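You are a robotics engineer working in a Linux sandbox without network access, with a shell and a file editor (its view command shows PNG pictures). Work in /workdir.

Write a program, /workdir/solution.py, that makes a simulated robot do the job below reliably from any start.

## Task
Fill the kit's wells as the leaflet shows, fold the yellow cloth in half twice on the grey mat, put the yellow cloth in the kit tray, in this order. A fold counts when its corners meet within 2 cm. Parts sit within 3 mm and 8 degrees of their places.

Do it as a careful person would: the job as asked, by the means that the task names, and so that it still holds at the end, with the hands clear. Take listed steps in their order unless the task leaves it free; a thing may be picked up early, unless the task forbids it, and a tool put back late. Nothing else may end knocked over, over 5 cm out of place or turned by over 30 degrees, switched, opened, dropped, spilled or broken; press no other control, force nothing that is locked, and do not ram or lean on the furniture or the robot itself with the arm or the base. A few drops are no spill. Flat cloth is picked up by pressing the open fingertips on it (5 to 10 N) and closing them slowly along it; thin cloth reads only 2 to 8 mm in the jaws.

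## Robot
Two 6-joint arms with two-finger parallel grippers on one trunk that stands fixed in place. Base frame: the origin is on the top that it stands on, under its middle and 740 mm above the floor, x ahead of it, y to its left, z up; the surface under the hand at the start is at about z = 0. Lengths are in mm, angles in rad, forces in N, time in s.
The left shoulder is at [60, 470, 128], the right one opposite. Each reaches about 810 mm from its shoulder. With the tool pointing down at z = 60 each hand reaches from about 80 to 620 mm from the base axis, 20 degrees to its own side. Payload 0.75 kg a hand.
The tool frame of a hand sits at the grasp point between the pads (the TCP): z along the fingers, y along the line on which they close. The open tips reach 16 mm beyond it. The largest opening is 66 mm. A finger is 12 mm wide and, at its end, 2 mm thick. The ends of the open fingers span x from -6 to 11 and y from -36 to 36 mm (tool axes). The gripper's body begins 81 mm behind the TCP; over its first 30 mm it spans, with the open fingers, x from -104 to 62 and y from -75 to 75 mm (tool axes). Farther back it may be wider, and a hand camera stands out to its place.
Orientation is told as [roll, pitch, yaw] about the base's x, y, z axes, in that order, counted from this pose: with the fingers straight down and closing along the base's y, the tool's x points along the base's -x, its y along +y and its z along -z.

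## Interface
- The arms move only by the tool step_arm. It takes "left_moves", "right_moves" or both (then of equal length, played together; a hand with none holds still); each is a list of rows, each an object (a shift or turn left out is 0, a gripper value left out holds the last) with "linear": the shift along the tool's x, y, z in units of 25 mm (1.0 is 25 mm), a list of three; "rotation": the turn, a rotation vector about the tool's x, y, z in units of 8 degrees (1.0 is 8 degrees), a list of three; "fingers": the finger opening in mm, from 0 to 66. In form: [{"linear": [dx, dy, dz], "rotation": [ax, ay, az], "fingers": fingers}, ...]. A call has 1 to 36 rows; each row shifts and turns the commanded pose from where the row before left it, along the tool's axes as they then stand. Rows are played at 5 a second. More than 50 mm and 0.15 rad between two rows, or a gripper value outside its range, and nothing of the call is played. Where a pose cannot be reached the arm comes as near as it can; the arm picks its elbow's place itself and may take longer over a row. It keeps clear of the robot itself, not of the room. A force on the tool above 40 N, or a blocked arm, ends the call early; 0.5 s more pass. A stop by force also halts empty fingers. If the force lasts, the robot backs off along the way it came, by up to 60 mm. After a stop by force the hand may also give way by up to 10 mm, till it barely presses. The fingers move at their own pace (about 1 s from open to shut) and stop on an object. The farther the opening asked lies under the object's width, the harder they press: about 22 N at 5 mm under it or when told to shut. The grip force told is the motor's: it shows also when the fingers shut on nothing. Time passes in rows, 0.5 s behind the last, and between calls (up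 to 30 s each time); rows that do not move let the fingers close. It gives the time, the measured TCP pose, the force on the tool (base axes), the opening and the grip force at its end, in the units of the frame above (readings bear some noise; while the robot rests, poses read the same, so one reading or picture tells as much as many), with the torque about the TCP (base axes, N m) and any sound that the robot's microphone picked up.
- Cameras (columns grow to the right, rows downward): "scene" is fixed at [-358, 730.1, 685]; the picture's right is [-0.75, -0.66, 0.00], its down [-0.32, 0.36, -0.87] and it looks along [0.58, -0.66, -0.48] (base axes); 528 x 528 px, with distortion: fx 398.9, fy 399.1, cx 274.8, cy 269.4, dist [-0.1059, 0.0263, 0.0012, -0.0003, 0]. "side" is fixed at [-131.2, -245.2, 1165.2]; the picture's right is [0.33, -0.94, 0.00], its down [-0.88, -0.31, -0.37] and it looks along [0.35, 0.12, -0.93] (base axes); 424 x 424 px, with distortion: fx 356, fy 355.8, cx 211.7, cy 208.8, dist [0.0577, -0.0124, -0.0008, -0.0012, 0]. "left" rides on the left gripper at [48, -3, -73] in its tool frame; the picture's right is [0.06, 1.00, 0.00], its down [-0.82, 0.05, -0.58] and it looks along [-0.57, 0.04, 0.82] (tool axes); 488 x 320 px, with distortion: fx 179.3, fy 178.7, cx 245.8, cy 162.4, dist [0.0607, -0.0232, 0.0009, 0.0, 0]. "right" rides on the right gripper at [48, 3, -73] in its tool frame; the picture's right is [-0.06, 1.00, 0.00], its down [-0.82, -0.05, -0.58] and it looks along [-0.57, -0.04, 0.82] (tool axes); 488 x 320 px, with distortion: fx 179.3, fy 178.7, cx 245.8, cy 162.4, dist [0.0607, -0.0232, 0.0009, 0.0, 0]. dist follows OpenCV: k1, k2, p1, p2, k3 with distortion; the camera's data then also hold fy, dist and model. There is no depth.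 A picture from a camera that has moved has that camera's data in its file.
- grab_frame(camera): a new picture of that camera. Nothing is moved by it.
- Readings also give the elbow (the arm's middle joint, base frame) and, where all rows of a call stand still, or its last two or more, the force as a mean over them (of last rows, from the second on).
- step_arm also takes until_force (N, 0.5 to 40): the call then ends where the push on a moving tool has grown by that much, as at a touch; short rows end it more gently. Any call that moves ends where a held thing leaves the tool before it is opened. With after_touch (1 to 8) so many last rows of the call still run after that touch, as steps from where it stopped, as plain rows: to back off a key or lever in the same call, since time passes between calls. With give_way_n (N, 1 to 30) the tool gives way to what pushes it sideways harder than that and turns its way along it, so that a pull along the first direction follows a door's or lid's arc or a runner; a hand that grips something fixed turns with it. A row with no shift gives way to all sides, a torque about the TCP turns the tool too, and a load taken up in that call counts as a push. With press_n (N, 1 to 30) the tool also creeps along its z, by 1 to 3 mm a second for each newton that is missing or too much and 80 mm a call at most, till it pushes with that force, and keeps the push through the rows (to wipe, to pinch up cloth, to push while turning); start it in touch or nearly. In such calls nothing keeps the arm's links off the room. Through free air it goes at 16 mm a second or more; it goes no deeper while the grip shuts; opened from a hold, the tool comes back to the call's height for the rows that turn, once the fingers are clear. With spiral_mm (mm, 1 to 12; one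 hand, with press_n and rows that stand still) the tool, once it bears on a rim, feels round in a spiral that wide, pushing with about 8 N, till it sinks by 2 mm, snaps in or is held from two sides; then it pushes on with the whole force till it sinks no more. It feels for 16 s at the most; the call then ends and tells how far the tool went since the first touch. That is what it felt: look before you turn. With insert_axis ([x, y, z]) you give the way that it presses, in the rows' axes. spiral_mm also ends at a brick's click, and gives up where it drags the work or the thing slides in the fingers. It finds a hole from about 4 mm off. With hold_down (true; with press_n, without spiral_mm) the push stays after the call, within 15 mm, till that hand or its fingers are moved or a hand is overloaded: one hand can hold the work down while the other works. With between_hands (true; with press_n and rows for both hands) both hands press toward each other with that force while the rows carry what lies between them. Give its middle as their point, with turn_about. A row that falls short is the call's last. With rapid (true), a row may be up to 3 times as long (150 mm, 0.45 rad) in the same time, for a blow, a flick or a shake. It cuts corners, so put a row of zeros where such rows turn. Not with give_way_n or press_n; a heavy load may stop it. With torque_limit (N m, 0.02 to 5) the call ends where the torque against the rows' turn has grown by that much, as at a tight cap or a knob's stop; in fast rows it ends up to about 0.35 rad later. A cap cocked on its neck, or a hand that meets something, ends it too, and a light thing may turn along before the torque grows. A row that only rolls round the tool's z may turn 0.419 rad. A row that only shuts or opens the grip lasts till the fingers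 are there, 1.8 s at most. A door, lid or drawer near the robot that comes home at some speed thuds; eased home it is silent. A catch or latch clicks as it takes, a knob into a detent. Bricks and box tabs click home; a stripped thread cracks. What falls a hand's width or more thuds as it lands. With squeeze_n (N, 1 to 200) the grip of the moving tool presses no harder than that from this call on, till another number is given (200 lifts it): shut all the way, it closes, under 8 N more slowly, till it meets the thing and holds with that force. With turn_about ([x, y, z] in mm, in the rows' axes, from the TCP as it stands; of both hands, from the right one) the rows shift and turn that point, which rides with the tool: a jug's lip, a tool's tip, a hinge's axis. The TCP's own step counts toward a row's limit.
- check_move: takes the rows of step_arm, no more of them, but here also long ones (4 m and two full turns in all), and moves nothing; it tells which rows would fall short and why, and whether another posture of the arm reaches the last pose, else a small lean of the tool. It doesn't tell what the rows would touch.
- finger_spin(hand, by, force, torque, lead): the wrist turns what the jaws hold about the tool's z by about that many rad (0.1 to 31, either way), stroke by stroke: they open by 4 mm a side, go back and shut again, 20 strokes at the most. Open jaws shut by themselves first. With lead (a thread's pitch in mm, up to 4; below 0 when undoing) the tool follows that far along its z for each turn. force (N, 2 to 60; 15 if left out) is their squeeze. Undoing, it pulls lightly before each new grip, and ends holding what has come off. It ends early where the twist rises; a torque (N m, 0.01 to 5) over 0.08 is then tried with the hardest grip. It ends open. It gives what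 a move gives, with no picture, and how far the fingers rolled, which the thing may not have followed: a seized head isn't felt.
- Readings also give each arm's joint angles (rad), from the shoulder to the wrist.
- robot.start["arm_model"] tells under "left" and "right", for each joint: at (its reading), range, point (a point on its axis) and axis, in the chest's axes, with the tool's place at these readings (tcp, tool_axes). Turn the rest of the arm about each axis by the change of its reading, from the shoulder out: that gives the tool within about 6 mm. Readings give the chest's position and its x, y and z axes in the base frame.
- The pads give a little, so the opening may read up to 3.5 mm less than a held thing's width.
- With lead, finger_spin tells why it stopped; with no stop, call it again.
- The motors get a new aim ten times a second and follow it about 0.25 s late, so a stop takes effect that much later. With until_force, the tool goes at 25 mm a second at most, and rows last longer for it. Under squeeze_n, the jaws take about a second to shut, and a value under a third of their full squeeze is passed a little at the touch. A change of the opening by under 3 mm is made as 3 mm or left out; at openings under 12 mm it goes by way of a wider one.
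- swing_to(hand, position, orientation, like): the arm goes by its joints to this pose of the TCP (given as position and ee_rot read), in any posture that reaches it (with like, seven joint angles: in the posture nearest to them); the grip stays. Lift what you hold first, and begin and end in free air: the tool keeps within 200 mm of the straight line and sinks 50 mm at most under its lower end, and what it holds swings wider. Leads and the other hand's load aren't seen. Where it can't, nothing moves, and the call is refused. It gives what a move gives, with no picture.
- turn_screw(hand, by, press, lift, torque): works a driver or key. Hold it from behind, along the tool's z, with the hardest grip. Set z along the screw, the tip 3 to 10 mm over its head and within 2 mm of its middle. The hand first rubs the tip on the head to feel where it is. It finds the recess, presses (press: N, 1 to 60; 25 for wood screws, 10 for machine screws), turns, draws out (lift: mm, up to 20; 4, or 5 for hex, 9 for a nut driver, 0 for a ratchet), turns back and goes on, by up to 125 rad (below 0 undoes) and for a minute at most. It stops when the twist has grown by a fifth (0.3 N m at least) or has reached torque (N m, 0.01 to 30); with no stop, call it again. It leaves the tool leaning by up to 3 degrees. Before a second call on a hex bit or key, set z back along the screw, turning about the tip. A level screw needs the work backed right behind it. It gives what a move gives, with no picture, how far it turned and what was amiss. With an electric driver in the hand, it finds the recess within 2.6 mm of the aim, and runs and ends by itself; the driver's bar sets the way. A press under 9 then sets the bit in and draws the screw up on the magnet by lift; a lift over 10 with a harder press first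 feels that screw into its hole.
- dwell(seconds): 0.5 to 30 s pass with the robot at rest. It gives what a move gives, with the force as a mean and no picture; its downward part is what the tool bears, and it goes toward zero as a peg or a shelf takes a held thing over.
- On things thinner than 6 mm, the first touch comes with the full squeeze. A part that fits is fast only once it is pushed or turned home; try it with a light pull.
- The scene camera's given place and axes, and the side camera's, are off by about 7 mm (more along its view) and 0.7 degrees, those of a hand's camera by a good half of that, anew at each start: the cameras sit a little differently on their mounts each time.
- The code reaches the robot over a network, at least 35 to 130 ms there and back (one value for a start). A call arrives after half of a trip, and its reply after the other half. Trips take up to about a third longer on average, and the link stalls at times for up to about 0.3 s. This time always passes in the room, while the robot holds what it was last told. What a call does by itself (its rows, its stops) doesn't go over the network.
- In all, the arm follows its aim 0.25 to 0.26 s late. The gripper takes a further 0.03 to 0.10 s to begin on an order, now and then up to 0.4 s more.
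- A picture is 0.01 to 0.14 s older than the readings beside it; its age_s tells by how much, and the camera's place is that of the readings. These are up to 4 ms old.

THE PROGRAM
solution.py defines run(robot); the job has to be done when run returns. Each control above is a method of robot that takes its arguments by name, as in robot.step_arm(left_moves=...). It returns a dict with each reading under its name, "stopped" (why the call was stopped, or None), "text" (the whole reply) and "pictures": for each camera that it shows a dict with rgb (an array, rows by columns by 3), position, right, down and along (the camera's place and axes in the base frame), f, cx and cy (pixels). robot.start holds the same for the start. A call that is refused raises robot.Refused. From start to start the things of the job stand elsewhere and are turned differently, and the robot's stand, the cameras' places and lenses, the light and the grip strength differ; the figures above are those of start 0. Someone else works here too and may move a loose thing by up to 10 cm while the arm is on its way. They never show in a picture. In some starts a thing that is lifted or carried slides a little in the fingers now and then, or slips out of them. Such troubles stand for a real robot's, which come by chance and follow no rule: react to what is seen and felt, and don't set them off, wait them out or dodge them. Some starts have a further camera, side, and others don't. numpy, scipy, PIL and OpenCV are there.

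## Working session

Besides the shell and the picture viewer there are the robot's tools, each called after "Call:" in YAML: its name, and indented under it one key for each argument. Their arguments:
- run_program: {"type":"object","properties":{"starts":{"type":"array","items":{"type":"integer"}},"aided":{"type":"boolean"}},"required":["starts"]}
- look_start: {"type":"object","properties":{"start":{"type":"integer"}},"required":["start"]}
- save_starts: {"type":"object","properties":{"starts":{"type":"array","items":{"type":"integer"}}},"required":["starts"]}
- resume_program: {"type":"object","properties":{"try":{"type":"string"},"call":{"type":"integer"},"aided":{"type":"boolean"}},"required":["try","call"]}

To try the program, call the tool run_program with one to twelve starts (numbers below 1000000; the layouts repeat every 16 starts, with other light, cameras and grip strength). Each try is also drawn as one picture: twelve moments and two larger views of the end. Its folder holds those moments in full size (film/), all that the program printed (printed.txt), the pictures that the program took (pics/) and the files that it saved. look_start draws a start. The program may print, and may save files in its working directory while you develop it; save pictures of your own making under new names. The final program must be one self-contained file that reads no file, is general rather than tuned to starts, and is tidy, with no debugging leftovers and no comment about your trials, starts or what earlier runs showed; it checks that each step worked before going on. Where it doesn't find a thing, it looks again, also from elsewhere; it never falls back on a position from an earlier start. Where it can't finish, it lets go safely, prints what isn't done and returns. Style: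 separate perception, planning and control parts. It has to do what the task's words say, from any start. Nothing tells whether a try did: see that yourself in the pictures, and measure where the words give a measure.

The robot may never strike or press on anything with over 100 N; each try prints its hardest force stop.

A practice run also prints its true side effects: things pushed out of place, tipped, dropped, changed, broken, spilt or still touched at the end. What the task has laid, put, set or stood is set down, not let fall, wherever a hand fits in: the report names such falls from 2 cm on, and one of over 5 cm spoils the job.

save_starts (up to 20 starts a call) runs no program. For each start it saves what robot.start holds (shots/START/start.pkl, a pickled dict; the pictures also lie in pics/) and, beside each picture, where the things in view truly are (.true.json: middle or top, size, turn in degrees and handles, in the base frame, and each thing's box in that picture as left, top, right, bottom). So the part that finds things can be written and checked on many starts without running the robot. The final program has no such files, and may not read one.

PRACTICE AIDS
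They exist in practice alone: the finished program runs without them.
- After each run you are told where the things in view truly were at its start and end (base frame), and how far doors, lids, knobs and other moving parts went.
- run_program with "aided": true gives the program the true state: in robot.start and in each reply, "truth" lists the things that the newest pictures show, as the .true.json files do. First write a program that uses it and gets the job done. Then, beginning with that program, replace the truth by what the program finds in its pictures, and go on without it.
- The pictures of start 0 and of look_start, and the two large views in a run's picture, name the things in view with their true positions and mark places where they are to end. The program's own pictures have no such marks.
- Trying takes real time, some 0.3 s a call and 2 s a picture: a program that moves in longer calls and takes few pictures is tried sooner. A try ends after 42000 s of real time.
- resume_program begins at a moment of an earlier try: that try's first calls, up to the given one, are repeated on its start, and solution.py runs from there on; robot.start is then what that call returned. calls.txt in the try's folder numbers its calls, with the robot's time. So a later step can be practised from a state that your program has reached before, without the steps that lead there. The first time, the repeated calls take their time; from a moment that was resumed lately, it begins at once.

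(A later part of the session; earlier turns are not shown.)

```bash
cd /workdir; cat src/60_control.py src/45_find_cloth.py
```

```text
# ======================================================================================
# Control: moving the hands
# ======================================================================================

ROW_SHIFT, ROW_TURN, MOST_ROWS = 25.0, 8 * DEG, 36
OTHER = {"left": "right", "right": "left"}


class Hand:
    """One arm as it is driven: where it is, and what it has been told.

    The joints stop short of their aim by their friction and hang below it by the arm's weight, so
    the pose that is commanded leads the wanted one by both.
    """

    PLAY = np.array([4.5, 8, 8, 0.5, 1, 5]) * 1e-3
    GIVE = np.array([0, 2.2, 3.2, 13, 13, 0]) * 1e-6

    def __init__(self, name, start):
        self.name = name
        self.arm = Arm(start["arm_model"][name], np.array(start["chest position"]))
        self.take(start)
        self.arm.mount = self.read.inverse() * View(start["pictures"][name]).read_pose
        self.command = self.read
        self.lead, self.bias = np.zeros(6), np.zeros(6)
        self.aim, self.push = self.joints, 0.0

    def take(self, reply):
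        roll, pitch, yaw = reply[self.name + "_ee_rot"]
        self.read = tool_pose(reply[self.name + "_position"], yaw, pitch, roll)
        self.joints = self.arm.read_joints(self.read)
        self.gap = reply[self.name + "_finger_gap"]
        self.force = np.array(reply[self.name + "_wrist_force"])

    @property
    def pose(self):
        """Where the tool truly is."""
        return self.arm.true_pose(self.joints)

    @property
    def goal(self):
        """Where the tool was last meant to be."""
        return self.arm.true_pose(self.aim)

    @property
    def surfaces(self):
        return self.arm.surfaces(self.joints, hand_points(self.gap))

    def sag(self, q):
        return np.array([0, 0.002 + 0.018 * self.arm.levers(q)[0], 0.010, 0, 0, 0])

    def give(self, q):
        """How far the joints give way to the force with which the fingertips are to push on the table."""
        if not self.push:
            return 0
        heights = np.array([self.arm.read_pose(q + step)(TIP)[2] for step in 1e-3 * np.eye(6)]) - self.arm.read_pose(q)(TIP)[2]
        return self.GIVE * self.push * heights * 1e3

    def row_to(self, q):
        """The row that brings the joints from their last aim to q, or as far toward it as a row can."""
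        self.lead = np.clip(self.lead + 5 * (q - self.aim), -self.PLAY, self.PLAY)
        self.aim = q
        step = self.command.inverse() * self.arm.read_pose(self.arm.within_reach(q + self.lead + self.bias - self.sag(q) - self.give(q)))
        shift, turn = step.p, rotation_vector(step.R)
        share = 1 / max(norm(shift) / 49.5, norm(turn) / 0.148, 1)
        self.command = self.command * Pose(share * shift, rotation(share * turn))
        return {"linear": (share * shift / ROW_SHIFT).tolist(), "rotation": (share * turn / ROW_TURN).tolist()}

    def restart(self, command):
        """Goes on from where the joints are, the robot's commanded pose being this one."""
        self.command, self.aim = command, self.joints
        self.lead, self.bias = np.zeros(6), np.zeros(6)

    def go_on(self):
        """Goes on after the robot has made the pose in which it rests its commanded one."""
        self.command, self.aim, self.bias = self.read, self.joints, self.sag(self.joints)

    def accept(self):
        """Takes the place where the joints have come to rest as their aim, without moving them."""
        self.bias = self.arm.read_joints(self.command) - self.joints - self.lead + self.sag(self.joints)
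        self.aim = self.joints


class Driver:
    """Plays paths of true tool poses on the robot and takes pictures."""

    def __init__(self, robot):
        self.robot = robot
        self.hands = {name: Hand(name, robot.start) for name in ("left", "right")}
        self.arms = {name: hand.arm for name, hand in self.hands.items()}
        self.fixed_cameras = [name for name in robot.start["pictures"] if name not in self.hands]

    def take(self, reply):
        for hand in self.hands.values():
            hand.take(reply)
        return reply

    def look(self, camera):
        view = View(self.robot.grab_frame(camera=camera)["pictures"][camera])
        if camera in self.hands:
            hand = self.hands[camera]
            view.hand, view.gap = camera, hand.gap
            view.joints = hand.arm.read_joints(view.read_pose * hand.arm.mount.inverse())
            view.pose = hand.arm.true_pose(view.joints) * hand.arm.true_mount()
            view.hide_fingers(hand.arm.true_mount())
            view.hide_small(self.hands[OTHER[camera]].surfaces[0], 16)
        return view

    def synchronise(self, name):
        """Makes the commanded pose known again, by a swing to where the hand is."""
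        hand = self.hands[name]
        hand.restart(hand.arm.read_pose(hand.arm.within_reach(hand.joints - hand.sag(hand.joints))))
        angles = Rotation.from_matrix(hand.command.R @ POINTING_DOWN).as_euler("xyz")
        try:
            self.take(self.robot.swing_to(hand=name, position=hand.command.p.tolist(), orientation=angles.tolist()))
        except self.robot.Refused:
            LOG("refused sync")

    def play(self, paths, gaps=None, **options):
        """Plays lists of joint angles, one for each row, and gives why that was stopped, if it was.

        gaps gives a hand's opening, or a list of openings for the rows.
        """
        count = max(len(path) for path in paths.values())
        for first in range(0, count, MOST_ROWS):
            moves, commanded = {}, {}
            for name, path in paths.items():
                hand, rows = self.hands[name], []
                commanded[name] = [hand.command]
                for index in range(first, min(first + MOST_ROWS, count)):
                    rows.append(hand.row_to(path[min(index, len(path) - 1)]))
                    commanded[name].append(hand.command)
                    if gaps and name in gaps:
                        openings = np.atleast_1d(gaps[name])
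                        rows[-1]["fingers"] = float(np.clip(openings[min(index, len(openings) - 1)], 0, FULL_GAP))
                moves[name + "_moves"] = rows
            reply = self.take(self.robot.step_arm(**moves, **options))
            stopped = reply["stopped"]
            if stopped or "press_n" in options:
                for name in paths:
                    hand = self.hands[name]
                    if stopped and "on the row's line" in stopped:
                        hand.restart(nearest_on_path(commanded[name], hand.read.p))
                    elif stopped:
                        hand.go_on()
                    else:
                        hand.restart(hand.read)
                return stopped
            short = [name for name in paths if any(key.startswith(name + " hand out of reach") for key in reply)]
            for name in short:
                LOG("SHORT", [v for k, v in reply.items() if "out of reach" in k])
                self.synchronise(name)
            if short:
                return "out of reach"
        return None

    def move(self, routes, speed=200.0, gaps=None, rest=0, **options):
        """Moves hands together along straight lines through poses, and waits rest rows."""
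        routes = {name: [self.hands[name].goal] + (route if isinstance(route, list) else [route]) for name, route in routes.items()}
        paths = joint_paths(self.arms, routes, speed)
        return self.play({name: path + path[-1:] * rest for name, path in paths.items()}, gaps, **options)

    def swing(self, scene, name, pose, gap):
        """Takes a hand that stands free to a pose, keeping clear of all things and of the other arm."""
        hand = self.hands[name]
        rows = free_swing(hand.arm, scene, hand.aim, hand.arm.joints(pose), hand_points(max(gap, hand.gap)), self.hands[OTHER[name]].surfaces)
        return self.play({name: rows}, {name: gap})

    def settle(self, goals, point=TIP, tolerance=0.6, tries=3, upright=0.3):
        """Corrects hands that stand free near their goals till a point of the tool is within tolerance; its height counts by upright."""
        for _ in range(tries):
            off = {}
            for name, goal in goals.items():
                self.hands[name].accept()
                miss = self.hands[name].pose(point) - goal(point)
                if norm(miss * [1, 1, upright]) > tolerance:
                    off[name] = goal if upright else goal.shifted(np.clip(miss[2], -3, 3) * Z)
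            if not off:
                return
            self.move(off, speed=20)

    def grip(self, gaps, **options):
        """Opens or shuts fingers where the hands stand."""
        self.take(self.robot.step_arm(**{name + "_moves": [{"fingers": float(gap)}] for name, gap in gaps.items()}, **options))

    def slide_fingers(self, sides, gap, **options):
        """Opens or shuts hands slowly, moving each so that its finger on one side (1 or -1, along y) stays put, or rises to keep the other up."""
        hands = {name: self.hands[name] for name in sides}
        starts = {name: (hand.goal, hand.gap) for name, hand in hands.items()}

        def pose_at(name, opening):
            start, first = starts[name]
            shift = sides[name] * (first - opening) / 2 * start.R[:, 1]
            return start.shifted(shift + max(-2 * shift[2], 0) * (opening > first) * Z)

        for _ in range(4):
            ends = {name: np.maximum([hand.gap, gap], 13) for name, hand in hands.items()}
            count = 2 + int(max(np.ptp(pair) for pair in ends.values()) / 5.5)
            openings = {name: np.r_[np.linspace(*ends[name], count)[int(hand.gap > 13):], gap, gap] for name, hand in hands.items()}
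            paths = {name: [hand.arm.joints(pose_at(name, opening)) for opening in openings[name]] for name, hand in hands.items()}
            if not self.play(paths, openings, **options):
                return

    def press(self, goals, force):
        """Sets fingertips that stand just above their goals on the table, and pushes them down with a force."""
        self.move(goals, speed=25)
        for name in goals:
            hand = self.hands[name]
            LOG("touch", name, hand.pose(TIP) - goals[name](TIP), hand.force)
            hand.aim, hand.push = hand.arm.joints(hand.goal.shifted(np.clip(hand.pose(TIP)[2] - 1, 0, 3) * Z)), force
        self.play({name: [self.hands[name].aim] * 2 for name in goals})

    def relax(self):
        for hand in self.hands.values():
            hand.push = 0.0


class Worker:
    """Moves one hand about among the things on the table."""

    def __init__(self, driver, scene, name):
        self.driver, self.scene, self.name = driver, scene, name
        self.hand = driver.hands[name]
        self.load = np.zeros((0, 3))

    def move(self, route, gap=None, **options):
        return self.driver.move({self.name: route}, gaps=None if gap is None else {self.name: gap}, **options)

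    def travel(self, goal, gap=None, without=()):
        """Brings the hand over all things to the goal, or as near above it as there is room."""
        body = np.r_[hand_points(gap or self.hand.gap), hand_points(self.hand.gap), self.load]
        route = route_over(self.hand.arm, self.scene, self.hand.goal, goal, body, 14, without)
        if route[0].p[2] > self.hand.goal.p[2] + 3:
            self.move(route[0], speed=120)
        return self.move(route[1:], gap)

    def look_round(self, spots, gap=None, without=()):
        """Views of these spots of the table, each from two sides and from above all parts."""
        views = []
        for spot in spots:
            for pose in lookouts(self.hand.arm, spot):
                self.travel(pose, gap, without)
                views.append(self.driver.look(self.name))
        return views


# ======================================================================================
# Perception: the cloth
# ======================================================================================

@dataclass(eq=False)
class Corner:
    """A corner of the cloth's outline: its tip, the way into it, how much it looks like one of the cloth's own, and its place on the outline."""
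    tip: np.ndarray
    inward: np.ndarray
    merit: float
    place: int


class Outline:
    """The outline of the cloth within a square round a spot, each place as the views from most nearly above show it."""

    def __init__(self, views, scene, spot, half, cell, height=1.5):
        self.origin, count = at_height(spot, height) - [half, half, 0], int(2 * half / cell)
        axis = (np.arange(count) + 0.5) * cell - 0.5
        points = self.origin + np.stack(np.meshgrid(axis, axis, [0]), -1)[:, :, 0]
        values, weights = [], []
        for view in views:
            pixels, sight = view.project(points).astype(np.float32), points - view.pose.p
            values.append(cv2.remap(view.yellowness, pixels, None, cv2.INTER_LINEAR))
            weights.append(view.lookup(view.hidden, pixels)[1] * (300 * sight[..., 2] / norm(sight) ** 2) ** 16)
        best = np.max(weights, 0)
        value = np.average(values, 0, np.array(weights) + 1e-30)
        value[(best == 0) | (abs(scene.leaflet.inverse()(points)) < LEAFLET_HALF + 9 * Z).all(-1)] = 0
        size = (int(count * cell),) * 2
        self.unseen = cv2.copyMakeBorder(cv2.resize(np.uint8(best == 0), size)[1:-1, 1:-1], 1, 1, 1, 1, cv2.BORDER_CONSTANT, value=1)
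        sheen = (value > 0.18) & (abs(scene.mat.inverse()(points)) < MAT_HALF + [-8, -8, 99]).all(-1)
        value = np.maximum(value, 0.6 * cv2.erode(np.uint8(sheen), np.ones((3, 3)), iterations=int(4 / cell)))
        mask = np.uint8(cv2.resize(value.astype(np.float32), size, interpolation=cv2.INTER_CUBIC) > 0.45)
        contours = cv2.findContours(mask, cv2.RETR_EXTERNAL, cv2.CHAIN_APPROX_NONE)[0]
        contour = max(contours, key=cv2.contourArea, default=np.zeros((1, 1, 2), np.int32))
        self.area = cv2.contourArea(contour)
        self.mask = cv2.drawContours(np.zeros_like(mask), [contour], 0, 1, -1)
        self.centre = self.origin * [1, 1, 0] + np.r_[np.argwhere(self.mask).mean(0)[::-1], 0]
        self.points = self.origin * [1, 1, 0] + self.evened(contour[::-1, 0])
        self.sure = self.at(cv2.dilate(self.unseen, np.ones((7, 7))), self.points) == 0

    @staticmethod
    def evened(contour):
        """Points 1 mm apart on a closed line of cells."""
        line = gaussian_filter1d(contour.astype(float), 1, axis=0, mode="wrap")
        line = np.r_[line, line[:1]]
        run = np.r_[0, np.cumsum(norm(np.diff(line, axis=0)))]
        steps = np.arange(0, max(run[-1], 1))
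        return np.c_[np.interp(steps, run, line[:, 0]), np.interp(steps, run, line[:, 1]), 0 * steps]

    def at(self, image, points):
        cells = np.clip(np.rint(points - self.origin).astype(int), 0, len(image) - 1)
        return image[cells[..., 1], cells[..., 0]]

    def along(self, place, steps):
        return self.points[(place + np.asarray(steps)) % len(self.points)]

    def corners(self):
        """The outline's outward corners, anticlockwise: the sharp ones, and those whose tip is tucked in."""
        places, found = np.arange(len(self.points)), []
        for step, corner_at in ((12, self.sharp_corner), (40, self.blunt_corner)):
            ahead, behind = (unit(self.along(places, sign * step) - self.points) for sign in (1, -1))
            opening = np.arctan2(np.cross(ahead, behind)[:, 2], (ahead * behind).sum(1)) % (2 * np.pi)
            sharpest = (opening == minimum_filter1d(opening, 7 + 2 * step, mode="wrap")) & (opening < 150 * DEG)
            found += map(corner_at, np.flatnonzero(sharpest & minimum_filter1d(self.sure, 31, mode="wrap")))
        kept = []
        for corner in sorted(found, key=lambda corner: -corner.merit):
            if all(norm(self.points[corner.place] - self.points[other.place]) > 28 for other in kept):
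                kept.append(corner)
        return sorted(kept, key=lambda corner: corner.place)

    def arms_at(self, place, first, last):
        """The outline's two stretches on either side of a place: their middles and ways, the angle between them and how crooked they are."""
        arms = np.array([self.along(place, sign * np.arange(first, last)) for sign in (1, -1)])
        half = (last - first) // 2
        middles, ways = arms.mean(1), unit(arms[:, half:].mean(1) - arms[:, :half].mean(1))
        angle = np.arctan2(np.cross(*ways)[2], ways[0] @ ways[1]) % (2 * np.pi)
        return middles, ways, angle, abs(np.cross(arms - middles[:, None], ways[:, None])[..., 2]).mean()

    def sharp_corner(self, place):
        middles, ways, angle, crooked = self.arms_at(place, 4, 27)
        blunt = abs(np.cross(self.points[place] - middles, ways)[:, 2]).mean()
        merit = np.exp(-((angle - 88 * DEG) / (30 * DEG)) ** 2 - (crooked / 0.8) ** 2 - (blunt / 3.5) ** 2)
        return Corner(self.points[place], unit(ways.sum(0)), merit, place)

    def blunt_corner(self, place):
        middles, ways, angle, crooked = self.arms_at(place, 30, 90)
        if abs(angle - 88 * DEG) > 45 * DEG:
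            return self.sharp_corner(place)
        tip = middles[0] + ways[0] * np.cross(middles[1] - middles[0], ways[1])[2] / np.sin(angle)
        merit = 0.6 * np.exp(-((angle - 85 * DEG) / (30 * DEG)) ** 2 - (crooked / 2) ** 2 - (norm(self.points - tip).min() / 25) ** 2)
        return Corner(tip, unit(ways.sum(0)), merit, place) if merit > 0.1 else self.sharp_corner(place)

    def edge(self, first, second):
        """The outline from one corner on to another."""
        return np.r_[[first.tip], self.along(first.place, np.arange(30, (second.place - first.place) % len(self.points) - 29)), [second.tip]]

    def foothold(self, tip, inner, gap):
        """The place nearest to a corner at which both fingertips, open by gap along inner, stand on the cloth; None if there is none."""
        axes = np.array([inner, np.cross(Z, inner)])
        steps = grid(np.arange(10, 75, 1.5), np.arange(-54, 55, 1.5))
        feet = np.r_[[(-gap / 2 - 7, 0)], grid([-gap / 2, gap / 2], [-13, 13])] @ axes
        steps = steps[self.at(self.mask, tip + steps[:, None] @ axes + feet).all(1)]
        return tip + steps[(abs(steps) @ [2.5, 1]).argmin()] @ axes if len(steps) else None

    def side_line(self, start, end):
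        """The straight line, in homogeneous form, that fits the outline between two of its corners."""
        x, y, _ = placed(*start[:2], bearing(end - start)).inverse()(self.points).T
        near = self.points[(abs(y) < 25) & (x > 15) & (x < norm(end - start) - 15)]
        along_x, along_y, x, y = cv2.fitLine(np.float32(np.r_[near, [start, end]][:, :2]), cv2.DIST_HUBER, 0, 0.01, 0.001).ravel().astype(float)
        return np.cross([x, y, 1], [along_x, along_y, 0])

    def quad(self, way):
        """The points in which the lines of the four sides meet, anticlockwise, the first side running most nearly in this way."""
        turn = cv2.minAreaRect(self.points[:, :2].astype(np.float32))[2] * DEG
        tips = self.points[(self.points @ heading(turn + (np.arange(4) + 0.5) * np.pi / 2).T).argmax(0)]
        lines = np.array([self.side_line(*ends) for ends in zip(tips, np.roll(tips, -1, 0))])
        meets = np.cross(np.roll(lines, 1, 0), lines)
        tips = np.nan_to_num(meets / (meets[:, 2:] + 1e-9)) * [1, 1, 0]
        return np.roll(tips, -(unit(np.roll(tips, -1, 0) - tips) @ way).argmax(), 0)

    def shape(self, way, depth=np.inf):
        """The lengths of the quad's sides, how far its first and last corner are from square, and how far the outline strays from it within a depth of these."""
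        tips = self.quad(way)
        sides = np.roll(tips, -1, 0) - tips
        beyond = np.cross(self.points[:, None] - tips, unit(sides))[..., 2]
        stray = abs(beyond.max(1))[-beyond[:, 3] < depth].max(initial=0)
        return norm(sides), np.arcsin(abs(unit(sides[[0, 2]]) @ unit(sides[3])).max()), stray

    def has_moved(self, view):
        """Whether a view shows bare table well inside the outline."""
        inside = np.argwhere(cv2.erode(self.mask, np.ones((21, 21)))[::4, ::4])[:, ::-1] * 4
        values, seen = view.lookup(view.yellowness, view.project(self.origin + np.c_[inside, np.zeros(len(inside))]))
        LOG("bare", seen.sum(), (values[seen] < 0.12).sum())
        return (values[seen] < 0.12).sum() > 25 + 0.03 * seen.sum()
```

```bash
cd /workdir; cat src/35_scene.py src/80_job.py src/82_kit.py
```

```text
# ======================================================================================
# Perception: tray, mat and leaflet, and the arms' calibration on them
# ======================================================================================

def outline(half, count):
    """Points round a level rectangle of these half sides, at the height half[2]."""
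    run = np.linspace(-0.85, 0.85, count)
    return np.concatenate([grid([-1, 1], run, [1]), grid(run, [-1, 1], [1])]) * half


TRAY_TEMPLATE = [("blue", np.r_[grid(np.linspace(-120, 50, 4), [-112, -60, 60, 112], [15]), grid([-120, 50], [-20, 20], [15])]),
                 ("dark", grid([78, 124], np.linspace(-112, 112, 6), [FOAM_TOP])),
                 ("not blue", outline(TRAY_RIM + [16, 16, -15], 5))]
MAT_TEMPLATE = [("not wood", outline(MAT_HALF - [12, 12, 0], 12)), ("wood", outline(MAT_HALF + [12, 12, 0], 12))]


def leaflet_face(up, across):
    """Points in the plane of the leaflet's front, by share of its height and by y."""
    spots = grid(up, across)
    return np.c_[LEAFLET_HALF[0] * (spots[:, 0] - 1), spots[:, 1], LEAFLET_HEIGHT * spots[:, 0]]


LEAFLET_TEMPLATE = [("white", np.r_[leaflet_face([0.03, 0.86], np.linspace(-200, 200, 9)),
                                    leaflet_face(np.linspace(0.1, 0.8, 6), [-204, 204])]),
                    ("not white", np.r_[grid([-LEAFLET_HALF[0] - 9], np.linspace(-200, 200, 12), [0]),
                                        leaflet_face(np.linspace(0.03, 0.3, 5), [-222, 222])])]


def tray_edges(eye):
    """The tray's edges that show from a point in its frame: those out of blue, and those out of black."""
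    blue, black = [], []
    for axis, run in ((X, 112 * Y), (Y, 116 * X)):
        for outward in (axis, -axis):
            beyond = eye @ outward - TRAY_RIM @ axis
            if abs(beyond - 10) > 30:
                size = TRAY_RIM if beyond < 0 else TRAY_FOOT
                middle = (outward + Z) * size
                blue.append(Edge.line(middle - run, middle + run, outward, 32))
    for corner, other, inward in (((1, -1), (1, 1), -X), ((1, 1), (0.6, 1), -Y), ((1, -1), (0.6, -1), Y)):
        start, end = (np.r_[ends * TRAY_INSIDE, FOAM_TOP] for ends in (np.array(corner), np.array(other)))
        if (eye - start) @ inward < 0:
            start, end = at_height(start, TRAY_RIM[2]), at_height(end, TRAY_RIM[2])
        blue.append(Edge.line(start + 10 * unit(end - start), end - 4 * unit(end - start), inward, int(norm(end - start) / 6)))
    middle = np.array([FOAM_FRONT, 0, FOAM_TOP if eye[0] > FOAM_FRONT else TRAY_FLOOR])
    blue.append(Edge.line(middle - 116 * Y, middle + 116 * Y, X, 36))
    angles = np.linspace(0, 2 * np.pi, 20, endpoint=False)
    for part in PARTS:
        centre = np.array([WELLS_X, part.well_y, FOAM_TOP])
        rim = centre + part.well_radius * heading(angles)
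        on_floor = rim + (rim - eye) * (FOAM_TOP - TRAY_FLOOR) / (eye[2] - FOAM_TOP)
        beyond = norm((on_floor - centre)[:, :2]) - part.well_radius
        blue.append(Edge.circle(centre, part.well_radius, angles[beyond < -2.5]))
        black.append(Edge.circle(centre, part.well_radius, angles[beyond > 3.5]))
    return Edge.joined(blue), Edge.joined(black)


def sight_tray(view, camera, reach):
    blue, black = tray_edges(camera.p)
    return Sighting.joined([sight(view, camera, blue, view.rgb[..., 2] - view.rgb[..., 0], reach, 12),
                            sight(view, camera, black, -view.rgb.mean(2), min(reach, 3), 6)])


def sight_mat(view, camera, reach):
    edges = [Edge.line(outward * MAT_HALF - 0.95 * run * MAT_HALF, outward * MAT_HALF + 0.95 * run * MAT_HALF, outward, 40)
             for outward, run in ((X, Y), (-X, Y), (Y, X), (-Y, X))]
    return sight(view, camera, Edge.joined(edges), view.rgb[..., 2] - view.rgb[..., 0], reach, 14)


def finger_edges(gap):
    edges = []
    for side in (1, -1):
        near, far, back, outer, flank = np.array([[9.1, 0, 16], [-0.9, 0, 16], [-15.1, 3.3, -30], [9.1, 1.5, 16], [14.8, 10.8, -10]]) * [1, side, 1] + side * gap / 2 * Y
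        for start, end, outward, count in ((near, far, Z, 6), (far, back, -X, 12), (outer, flank, X + side * Y, 12)):
            edges.append(Edge.line(start + 0.15 * (end - start), end - 0.15 * (end - start), outward, count))
    return Edge.joined(edges)


def sight_fingers(views, mount):
    """The open fingers' outline in the median of a hand's views, where all else is blurred away."""
    view, grey = views[0], np.median([v.rgb.mean(2) for v in views], 0)
    edge = finger_edges(view.gap)
    shifts = grid(*[range(-12, 13)] * 3)
    inside, outside = (view.lookup(np.minimum(grey, 110), view.project(edge.points + sign * 1.5 * edge.outward - shifts[:, None], mount))[0]
                       for sign in (-1, 1))
    twist, spread = np.r_[shifts[(outside - inside).sum(1).argmax()], 0, 0, 0], Arm.ERROR_SPREAD[13:]
    for reach in (5, 2.5):
        found = sight(view, mount.nudged(twist), edge, -grey, reach, 12, use_hidden=True)
        twist = robust_fit(lambda x: found.misses(view, mount.nudged(x)), twist, 0, spread, reach / 10)
    return found, twist


@dataclass
class Scene:
    """What is known of the things on the table."""
    tray: Pose = None
    mat: Pose = None
    leaflet: Pose = None
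    parts: dict = field(default_factory=dict)


def turned_onto_mat(view, mat):
    """The view's pose, turned by up to some degrees so that the mat lies where the view shows it."""
    turns = grid(*[np.arange(-7, 7.1, 1) * DEG] * 3)
    matrices = Rotation.from_rotvec(turns).as_matrix()
    scores = likeness(view, MAT_TEMPLATE, lambda points: (mat(points) - view.pose.p) @ matrices + view.pose.p)
    scores = scores - 0.1 * (norm(turns) / DEG) ** 2
    return view.pose.nudged(np.r_[0, 0, 0, turns[scores > scores.max() - 1].mean(0)])


def adjust(arms, views, fingers, landmarks, reaches):
    """Fits the arms' errors and the poses of landmarks, given as {sighter: pose}, to all views at once.

    Sets the errors and the views' poses; gives the landmarks' poses and how many edge points of each agree.
    """
    count = len(Arm.ERROR_SPREAD) * len(arms)
    spread = np.r_[np.tile(Arm.ERROR_SPREAD, len(arms)), [50, 50, 0.2] * len(landmarks)]
    x = np.r_[np.concatenate([arm.errors for arm in arms.values()]), np.zeros(3 * len(landmarks))]

    def unpack(x):
        errors = dict(zip(arms, x[:count].reshape(len(arms), -1)))
        cameras = [arms[v.hand].true_pose(v.joints, errors[v.hand]) * arms[v.hand].true_mount(errors[v.hand]) for v in views]
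        return errors, cameras, [on_table(pose)(move) for pose, move in zip(landmarks.values(), x[count:].reshape(-1, 3))]

    def misses(x):
        errors, cameras, poses = unpack(x)
        result = [np.concatenate([seen.misses(view, pose.inverse() * camera) for seen, view, camera in zip(found, views, cameras)])
                  for found, pose in zip(sightings, poses)]
        return result + [2 * seen.misses(view, arms[view.hand].true_mount(errors[view.hand])) for view, seen in fingers]

    poses = list(landmarks.values())
    for reach in reaches:
        sightings = [[sighter(view, pose.inverse() * view.pose, reach) for view in views] for sighter, pose in zip(landmarks, poses)]
        x = robust_fit(lambda x: np.concatenate(misses(x)), x, 0, spread, reach / 6, rounds=3)
        errors, cameras, poses = unpack(x)
        for view, camera in zip(views, cameras):
            view.pose = camera
    for hand, arm in arms.items():
        arm.errors = errors[hand]
    return poses, [int((abs(miss) < 0.7).sum()) for miss in misses(x)[:len(poses)]]


def calibrate(arms, views):
    """Finds mat, tray and leaflet in the hands' views, and the arms' errors with which all views agree."""
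    fingers = []
    for hand, arm in arms.items():
        own = [view for view in views if view.hand == hand]
        arm.errors = np.zeros(len(arm.ERROR_SPREAD))
        seen, arm.errors[13:] = sight_fingers(own, arm.mount)
        fingers.append((own[0], seen))
        for view in own:
            view.hide_fingers(arm.true_mount())
            view.pose = arm.true_pose(view.joints) * arm.true_mount()
    mat = search_table(views, MAT_TEMPLATE, np.arange(120, 420, 15), np.arange(-220, 100, 15), np.arange(-12, 13, 4) * DEG)
    for view in views:
        view.pose = turned_onto_mat(view, mat)
    (mat,), _ = adjust(arms, views, fingers, {sight_mat: mat}, (12, 8, 4))
    tray = find_tray(views)
    (mat, tray), agreeing = adjust(arms, views, fingers, {sight_mat: mat, sight_tray: tray}, (8, 5, 2.5))
    LOG("agreeing", agreeing)
    leaflet = search_table(views, LEAFLET_TEMPLATE, np.arange(380, 640, 12), np.arange(-320, 240, 16), np.arange(-15, 16, 5) * DEG)
    return Scene(tray, mat, leaflet), agreeing


def find_tray(views):
    return search_table(views, TRAY_TEMPLATE, np.arange(0, 420, 24), np.arange(-420, 330, 24), np.arange(-180, 180, 12) * DEG, tries=6)


def fit_tray(view, tray):
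    """The tray's pose as a close view shows it, or None if it isn't about where it was."""
    pose, agreeing = track([view], sight_tray, on_table(tray), [3, 3, 0.01], (6, 3, 2))
    return pose if agreeing >= 20 else None


# ======================================================================================
# The job
# ======================================================================================

# Poses from which the hands look the table over, high above all on it: x, y, z, yaw and pitch in degrees.
SURVEY = [{"left": (270, 300, 300, -30, 10), "right": (230, -270, 300, 0, 15)},
          {"left": (340, 330, 240, 10, 20), "right": (330, -400, 250, -10, 20)},
          {"left": (290, 260, 190, -50, -10), "right": (330, -330, 200, 55, 10)},
          {"left": (240, 230, 260, -90, 5), "right": (230, -290, 165, 90, 5)},
          {"left": (250, 240, 170, -150, 10), "right": (250, -170, 165, 115, 15)},
          {"left": (290, 200, 190, -115, -15), "right": (270, -100, 230, 60, 10)},
          {"left": (280, 70, 170, -95, -10), "right": (230, -230, 165, 30, 15)},
          {"left": (170, 70, 200, -60, -5), "right": (190, -300, 190, -15, -15)}]


def survey(driver):
    """Looks the table over with both hands and calibrates them; gives the scene and the views."""
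    for name in driver.hands:
        driver.synchronise(name)
    driver.move({name: Pose(at_height(hand.pose.p - 30 * X, max(hand.pose.p[2], 280)), hand.pose.R) for name, hand in driver.hands.items()},
                gaps=dict.fromkeys(driver.hands, FULL_GAP))
    views, mounts = [], {name: [] for name in driver.hands}
    for stop in SURVEY:
        driver.move({name: tool_pose(spot[:3], spot[3] * DEG, spot[4] * DEG) for name, spot in stop.items()}, rest=1)
        for name in stop:
            views.append(driver.look(name))
            mounts[name].append(driver.hands[name].read.inverse() * views[-1].read_pose)
    for name, arm in driver.arms.items():
        arm.mount = Pose(np.mean([m.p for m in mounts[name]], 0), Rotation.from_matrix([m.R for m in mounts[name]]).mean().as_matrix())
    for view in views:
        arm = driver.arms[view.hand]
        view.joints = arm.read_joints(view.read_pose * arm.mount.inverse())
    scene, miss = calibrate(driver.arms, views)
    return scene, views, miss


# ======================================================================================
# The job: filling the wells
# ======================================================================================

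class Kit(Worker):
    """Puts the parts into their wells with the right hand."""

    def __init__(self, driver, scene):
        super().__init__(driver, scene, "right")

    def fill(self, part):
        for _ in range(6):
            grasp, seat = plan_transfer(self.hand.arm, self.scene, part)
            hold = self.pick(part, grasp)
            if hold and self.insert(part, hold, self.scene.tray.inverse() * seat):
                return
            self.find_again(part)
        raise Unfinished(f"the {part.name} is not in its well")

    def find_again(self, part):
        """Looks for a part near where it was, then all over the table."""
        self.load = np.zeros((0, 3))
        last = self.scene.parts.pop(part).p
        self.move(Pose(at_height(self.hand.goal.p, max(self.hand.goal.p[2], 140)), self.hand.goal.R), speed=120)
        views = []
        for spots in ([last], SEARCH_SPOTS[:2], SEARCH_SPOTS[2:]):
            views += self.look_round(spots, FULL_GAP)
            pose = search_part(views, part, self.scene)
            LOG("again", part.name, pose and pose.p)
            if pose:
                self.scene.parts[part] = pose
                return
        raise Unfinished(f"the {part.name} can't be found")

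    def aim_at(self, part, grasp):
        """Looks at the part, and gives the grasp moved to where it stands; None if it is gone."""
        pose = fit_resting_part([self.driver.look("right")], part, self.scene.parts[part])
        if pose is None:
            return None
        shift, self.scene.parts[part] = pose.p - self.scene.parts[part].p, pose
        LOG("aim", part.name, shift)
        return grasp.shifted(shift)

    def pick(self, part, grasp):
        """Grasps a standing part; gives its pose in the tool frame, or None."""
        self.travel(grasp.shifted((part.height - part.grip_height + 20) * Z), open_gap(part))
        grasp = self.aim_at(part, grasp)
        if grasp is None:
            return None
        self.driver.settle({"right": grasp.shifted((self.hand.goal.p[2] - grasp.p[2]) * Z)}, tolerance=2.5)
        if self.move(grasp, speed=70):
            return None
        grasp = self.aim_at(part, grasp)
        if grasp is None:
            return None
        self.driver.settle({"right": grasp}, tolerance=1.1)
        hold = self.hand.pose.inverse() * placed(*self.scene.parts[part].p[:2], grasp.facing)
        self.driver.grip({"right": 0})
        LOG("gripped", self.hand.gap, hold(part.grip_height * Z))
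        if abs(self.hand.gap + 3 - 2 * part.radius_at(part.grip_height)) > 9:
            self.driver.grip({"right": open_gap(part)})
            return None
        return hold.shifted(-hold(part.grip_height * Z)[1] * Y)

    def insert(self, part, hold, seat):
        """Carries the held part to its seat, given in the tray's frame, and lets go there; tells if it is in."""
        driver, scene, hand = self.driver, self.scene, self.hand
        above = seat.shifted((FOAM_TOP + 13 - TRAY_FLOOR) * Z)
        lookout = above.shifted(-66 * X * (part.mark == "black"))
        self.load = hold(part.rings(np.linspace(0, part.height, 6)))
        route = lowest_route(hand.arm, scene, hand.goal.shifted(8 * Z), scene.tray * above * hold.inverse(),
                             np.r_[hand_points(hand.gap), self.load], 10, [part])
        self.move(route[0], speed=60) or self.move(route[1:] + [scene.tray * lookout * hold.inverse()], speed=130)
        for attempt in range(8):
            scene.parts[part] = hand.pose * hold
            hold = hand.gap > 1.5 and self.line_up(part, hold, above)
            if not hold:
                return False
            self.lower(scene.tray * seat * hold.inverse())
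            foot = (scene.tray * seat).inverse()((hand.pose * hold).p)
            LOG("down", foot, hand.force, hand.gap)
            if foot[2] < 6:
                break
            self.move([scene.tray * pose * hold.inverse() for pose in (above, lookout)], speed=40)
        else:
            raise Unfinished("jam")
        driver.grip({"right": release_gap(part)})
        self.load = np.zeros((0, 3))
        scene.parts[part] = scene.tray * seat
        self.move(hand.goal.shifted((part.height - part.grip_height + 22) * Z), speed=100)
        return True

    def line_up(self, part, hold, above):
        """Measures the held part and the tray, and sets the part's foot over its well; gives how it is held."""
        view = self.driver.look("right")
        seen = fit_held_part(view, part, self.hand.pose, hold)
        if seen is None:
            return None
        LOG("held", seen.p - hold.p, rotation_vector(seen.R @ hold.R.T) / DEG, self.hand.gap)
        hold = seen
        for other, pose in {**self.scene.parts, part: self.hand.pose * hold}.items():
            view.hide(pose(other.rings(other.heights)))
        tray = fit_tray(view, self.scene.tray)
        if tray is None:
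            raise Unfinished("no tray")
        LOG("tray", tray.p - self.scene.tray.p)
        self.scene.tray = tray
        goal = tray * above * hold.inverse()
        if norm(goal.p - self.hand.pose.p) > 4:
            self.move(goal, speed=70)
        self.driver.settle({"right": goal}, hold.p, 1.2, 2)
        LOG("lined", self.hand.pose(hold.p) - goal(hold.p))
        return hold

    def lower(self, seated):
        """Lowers the held part into its well, in steps that are each aimed anew till it is at the rim."""
        rim = FOAM_TOP - TRAY_FLOOR
        for height in (rim + 8, rim + 4):
            self.hand.accept()
            self.move(seated.shifted(height * Z), speed=20)
            LOG("step", self.hand.pose(TIP) - seated(TIP))
        self.hand.accept()
        self.move([seated.shifted((rim + 1) * Z), seated.shifted(-6 * Z)], speed=22, until_force=5)
```

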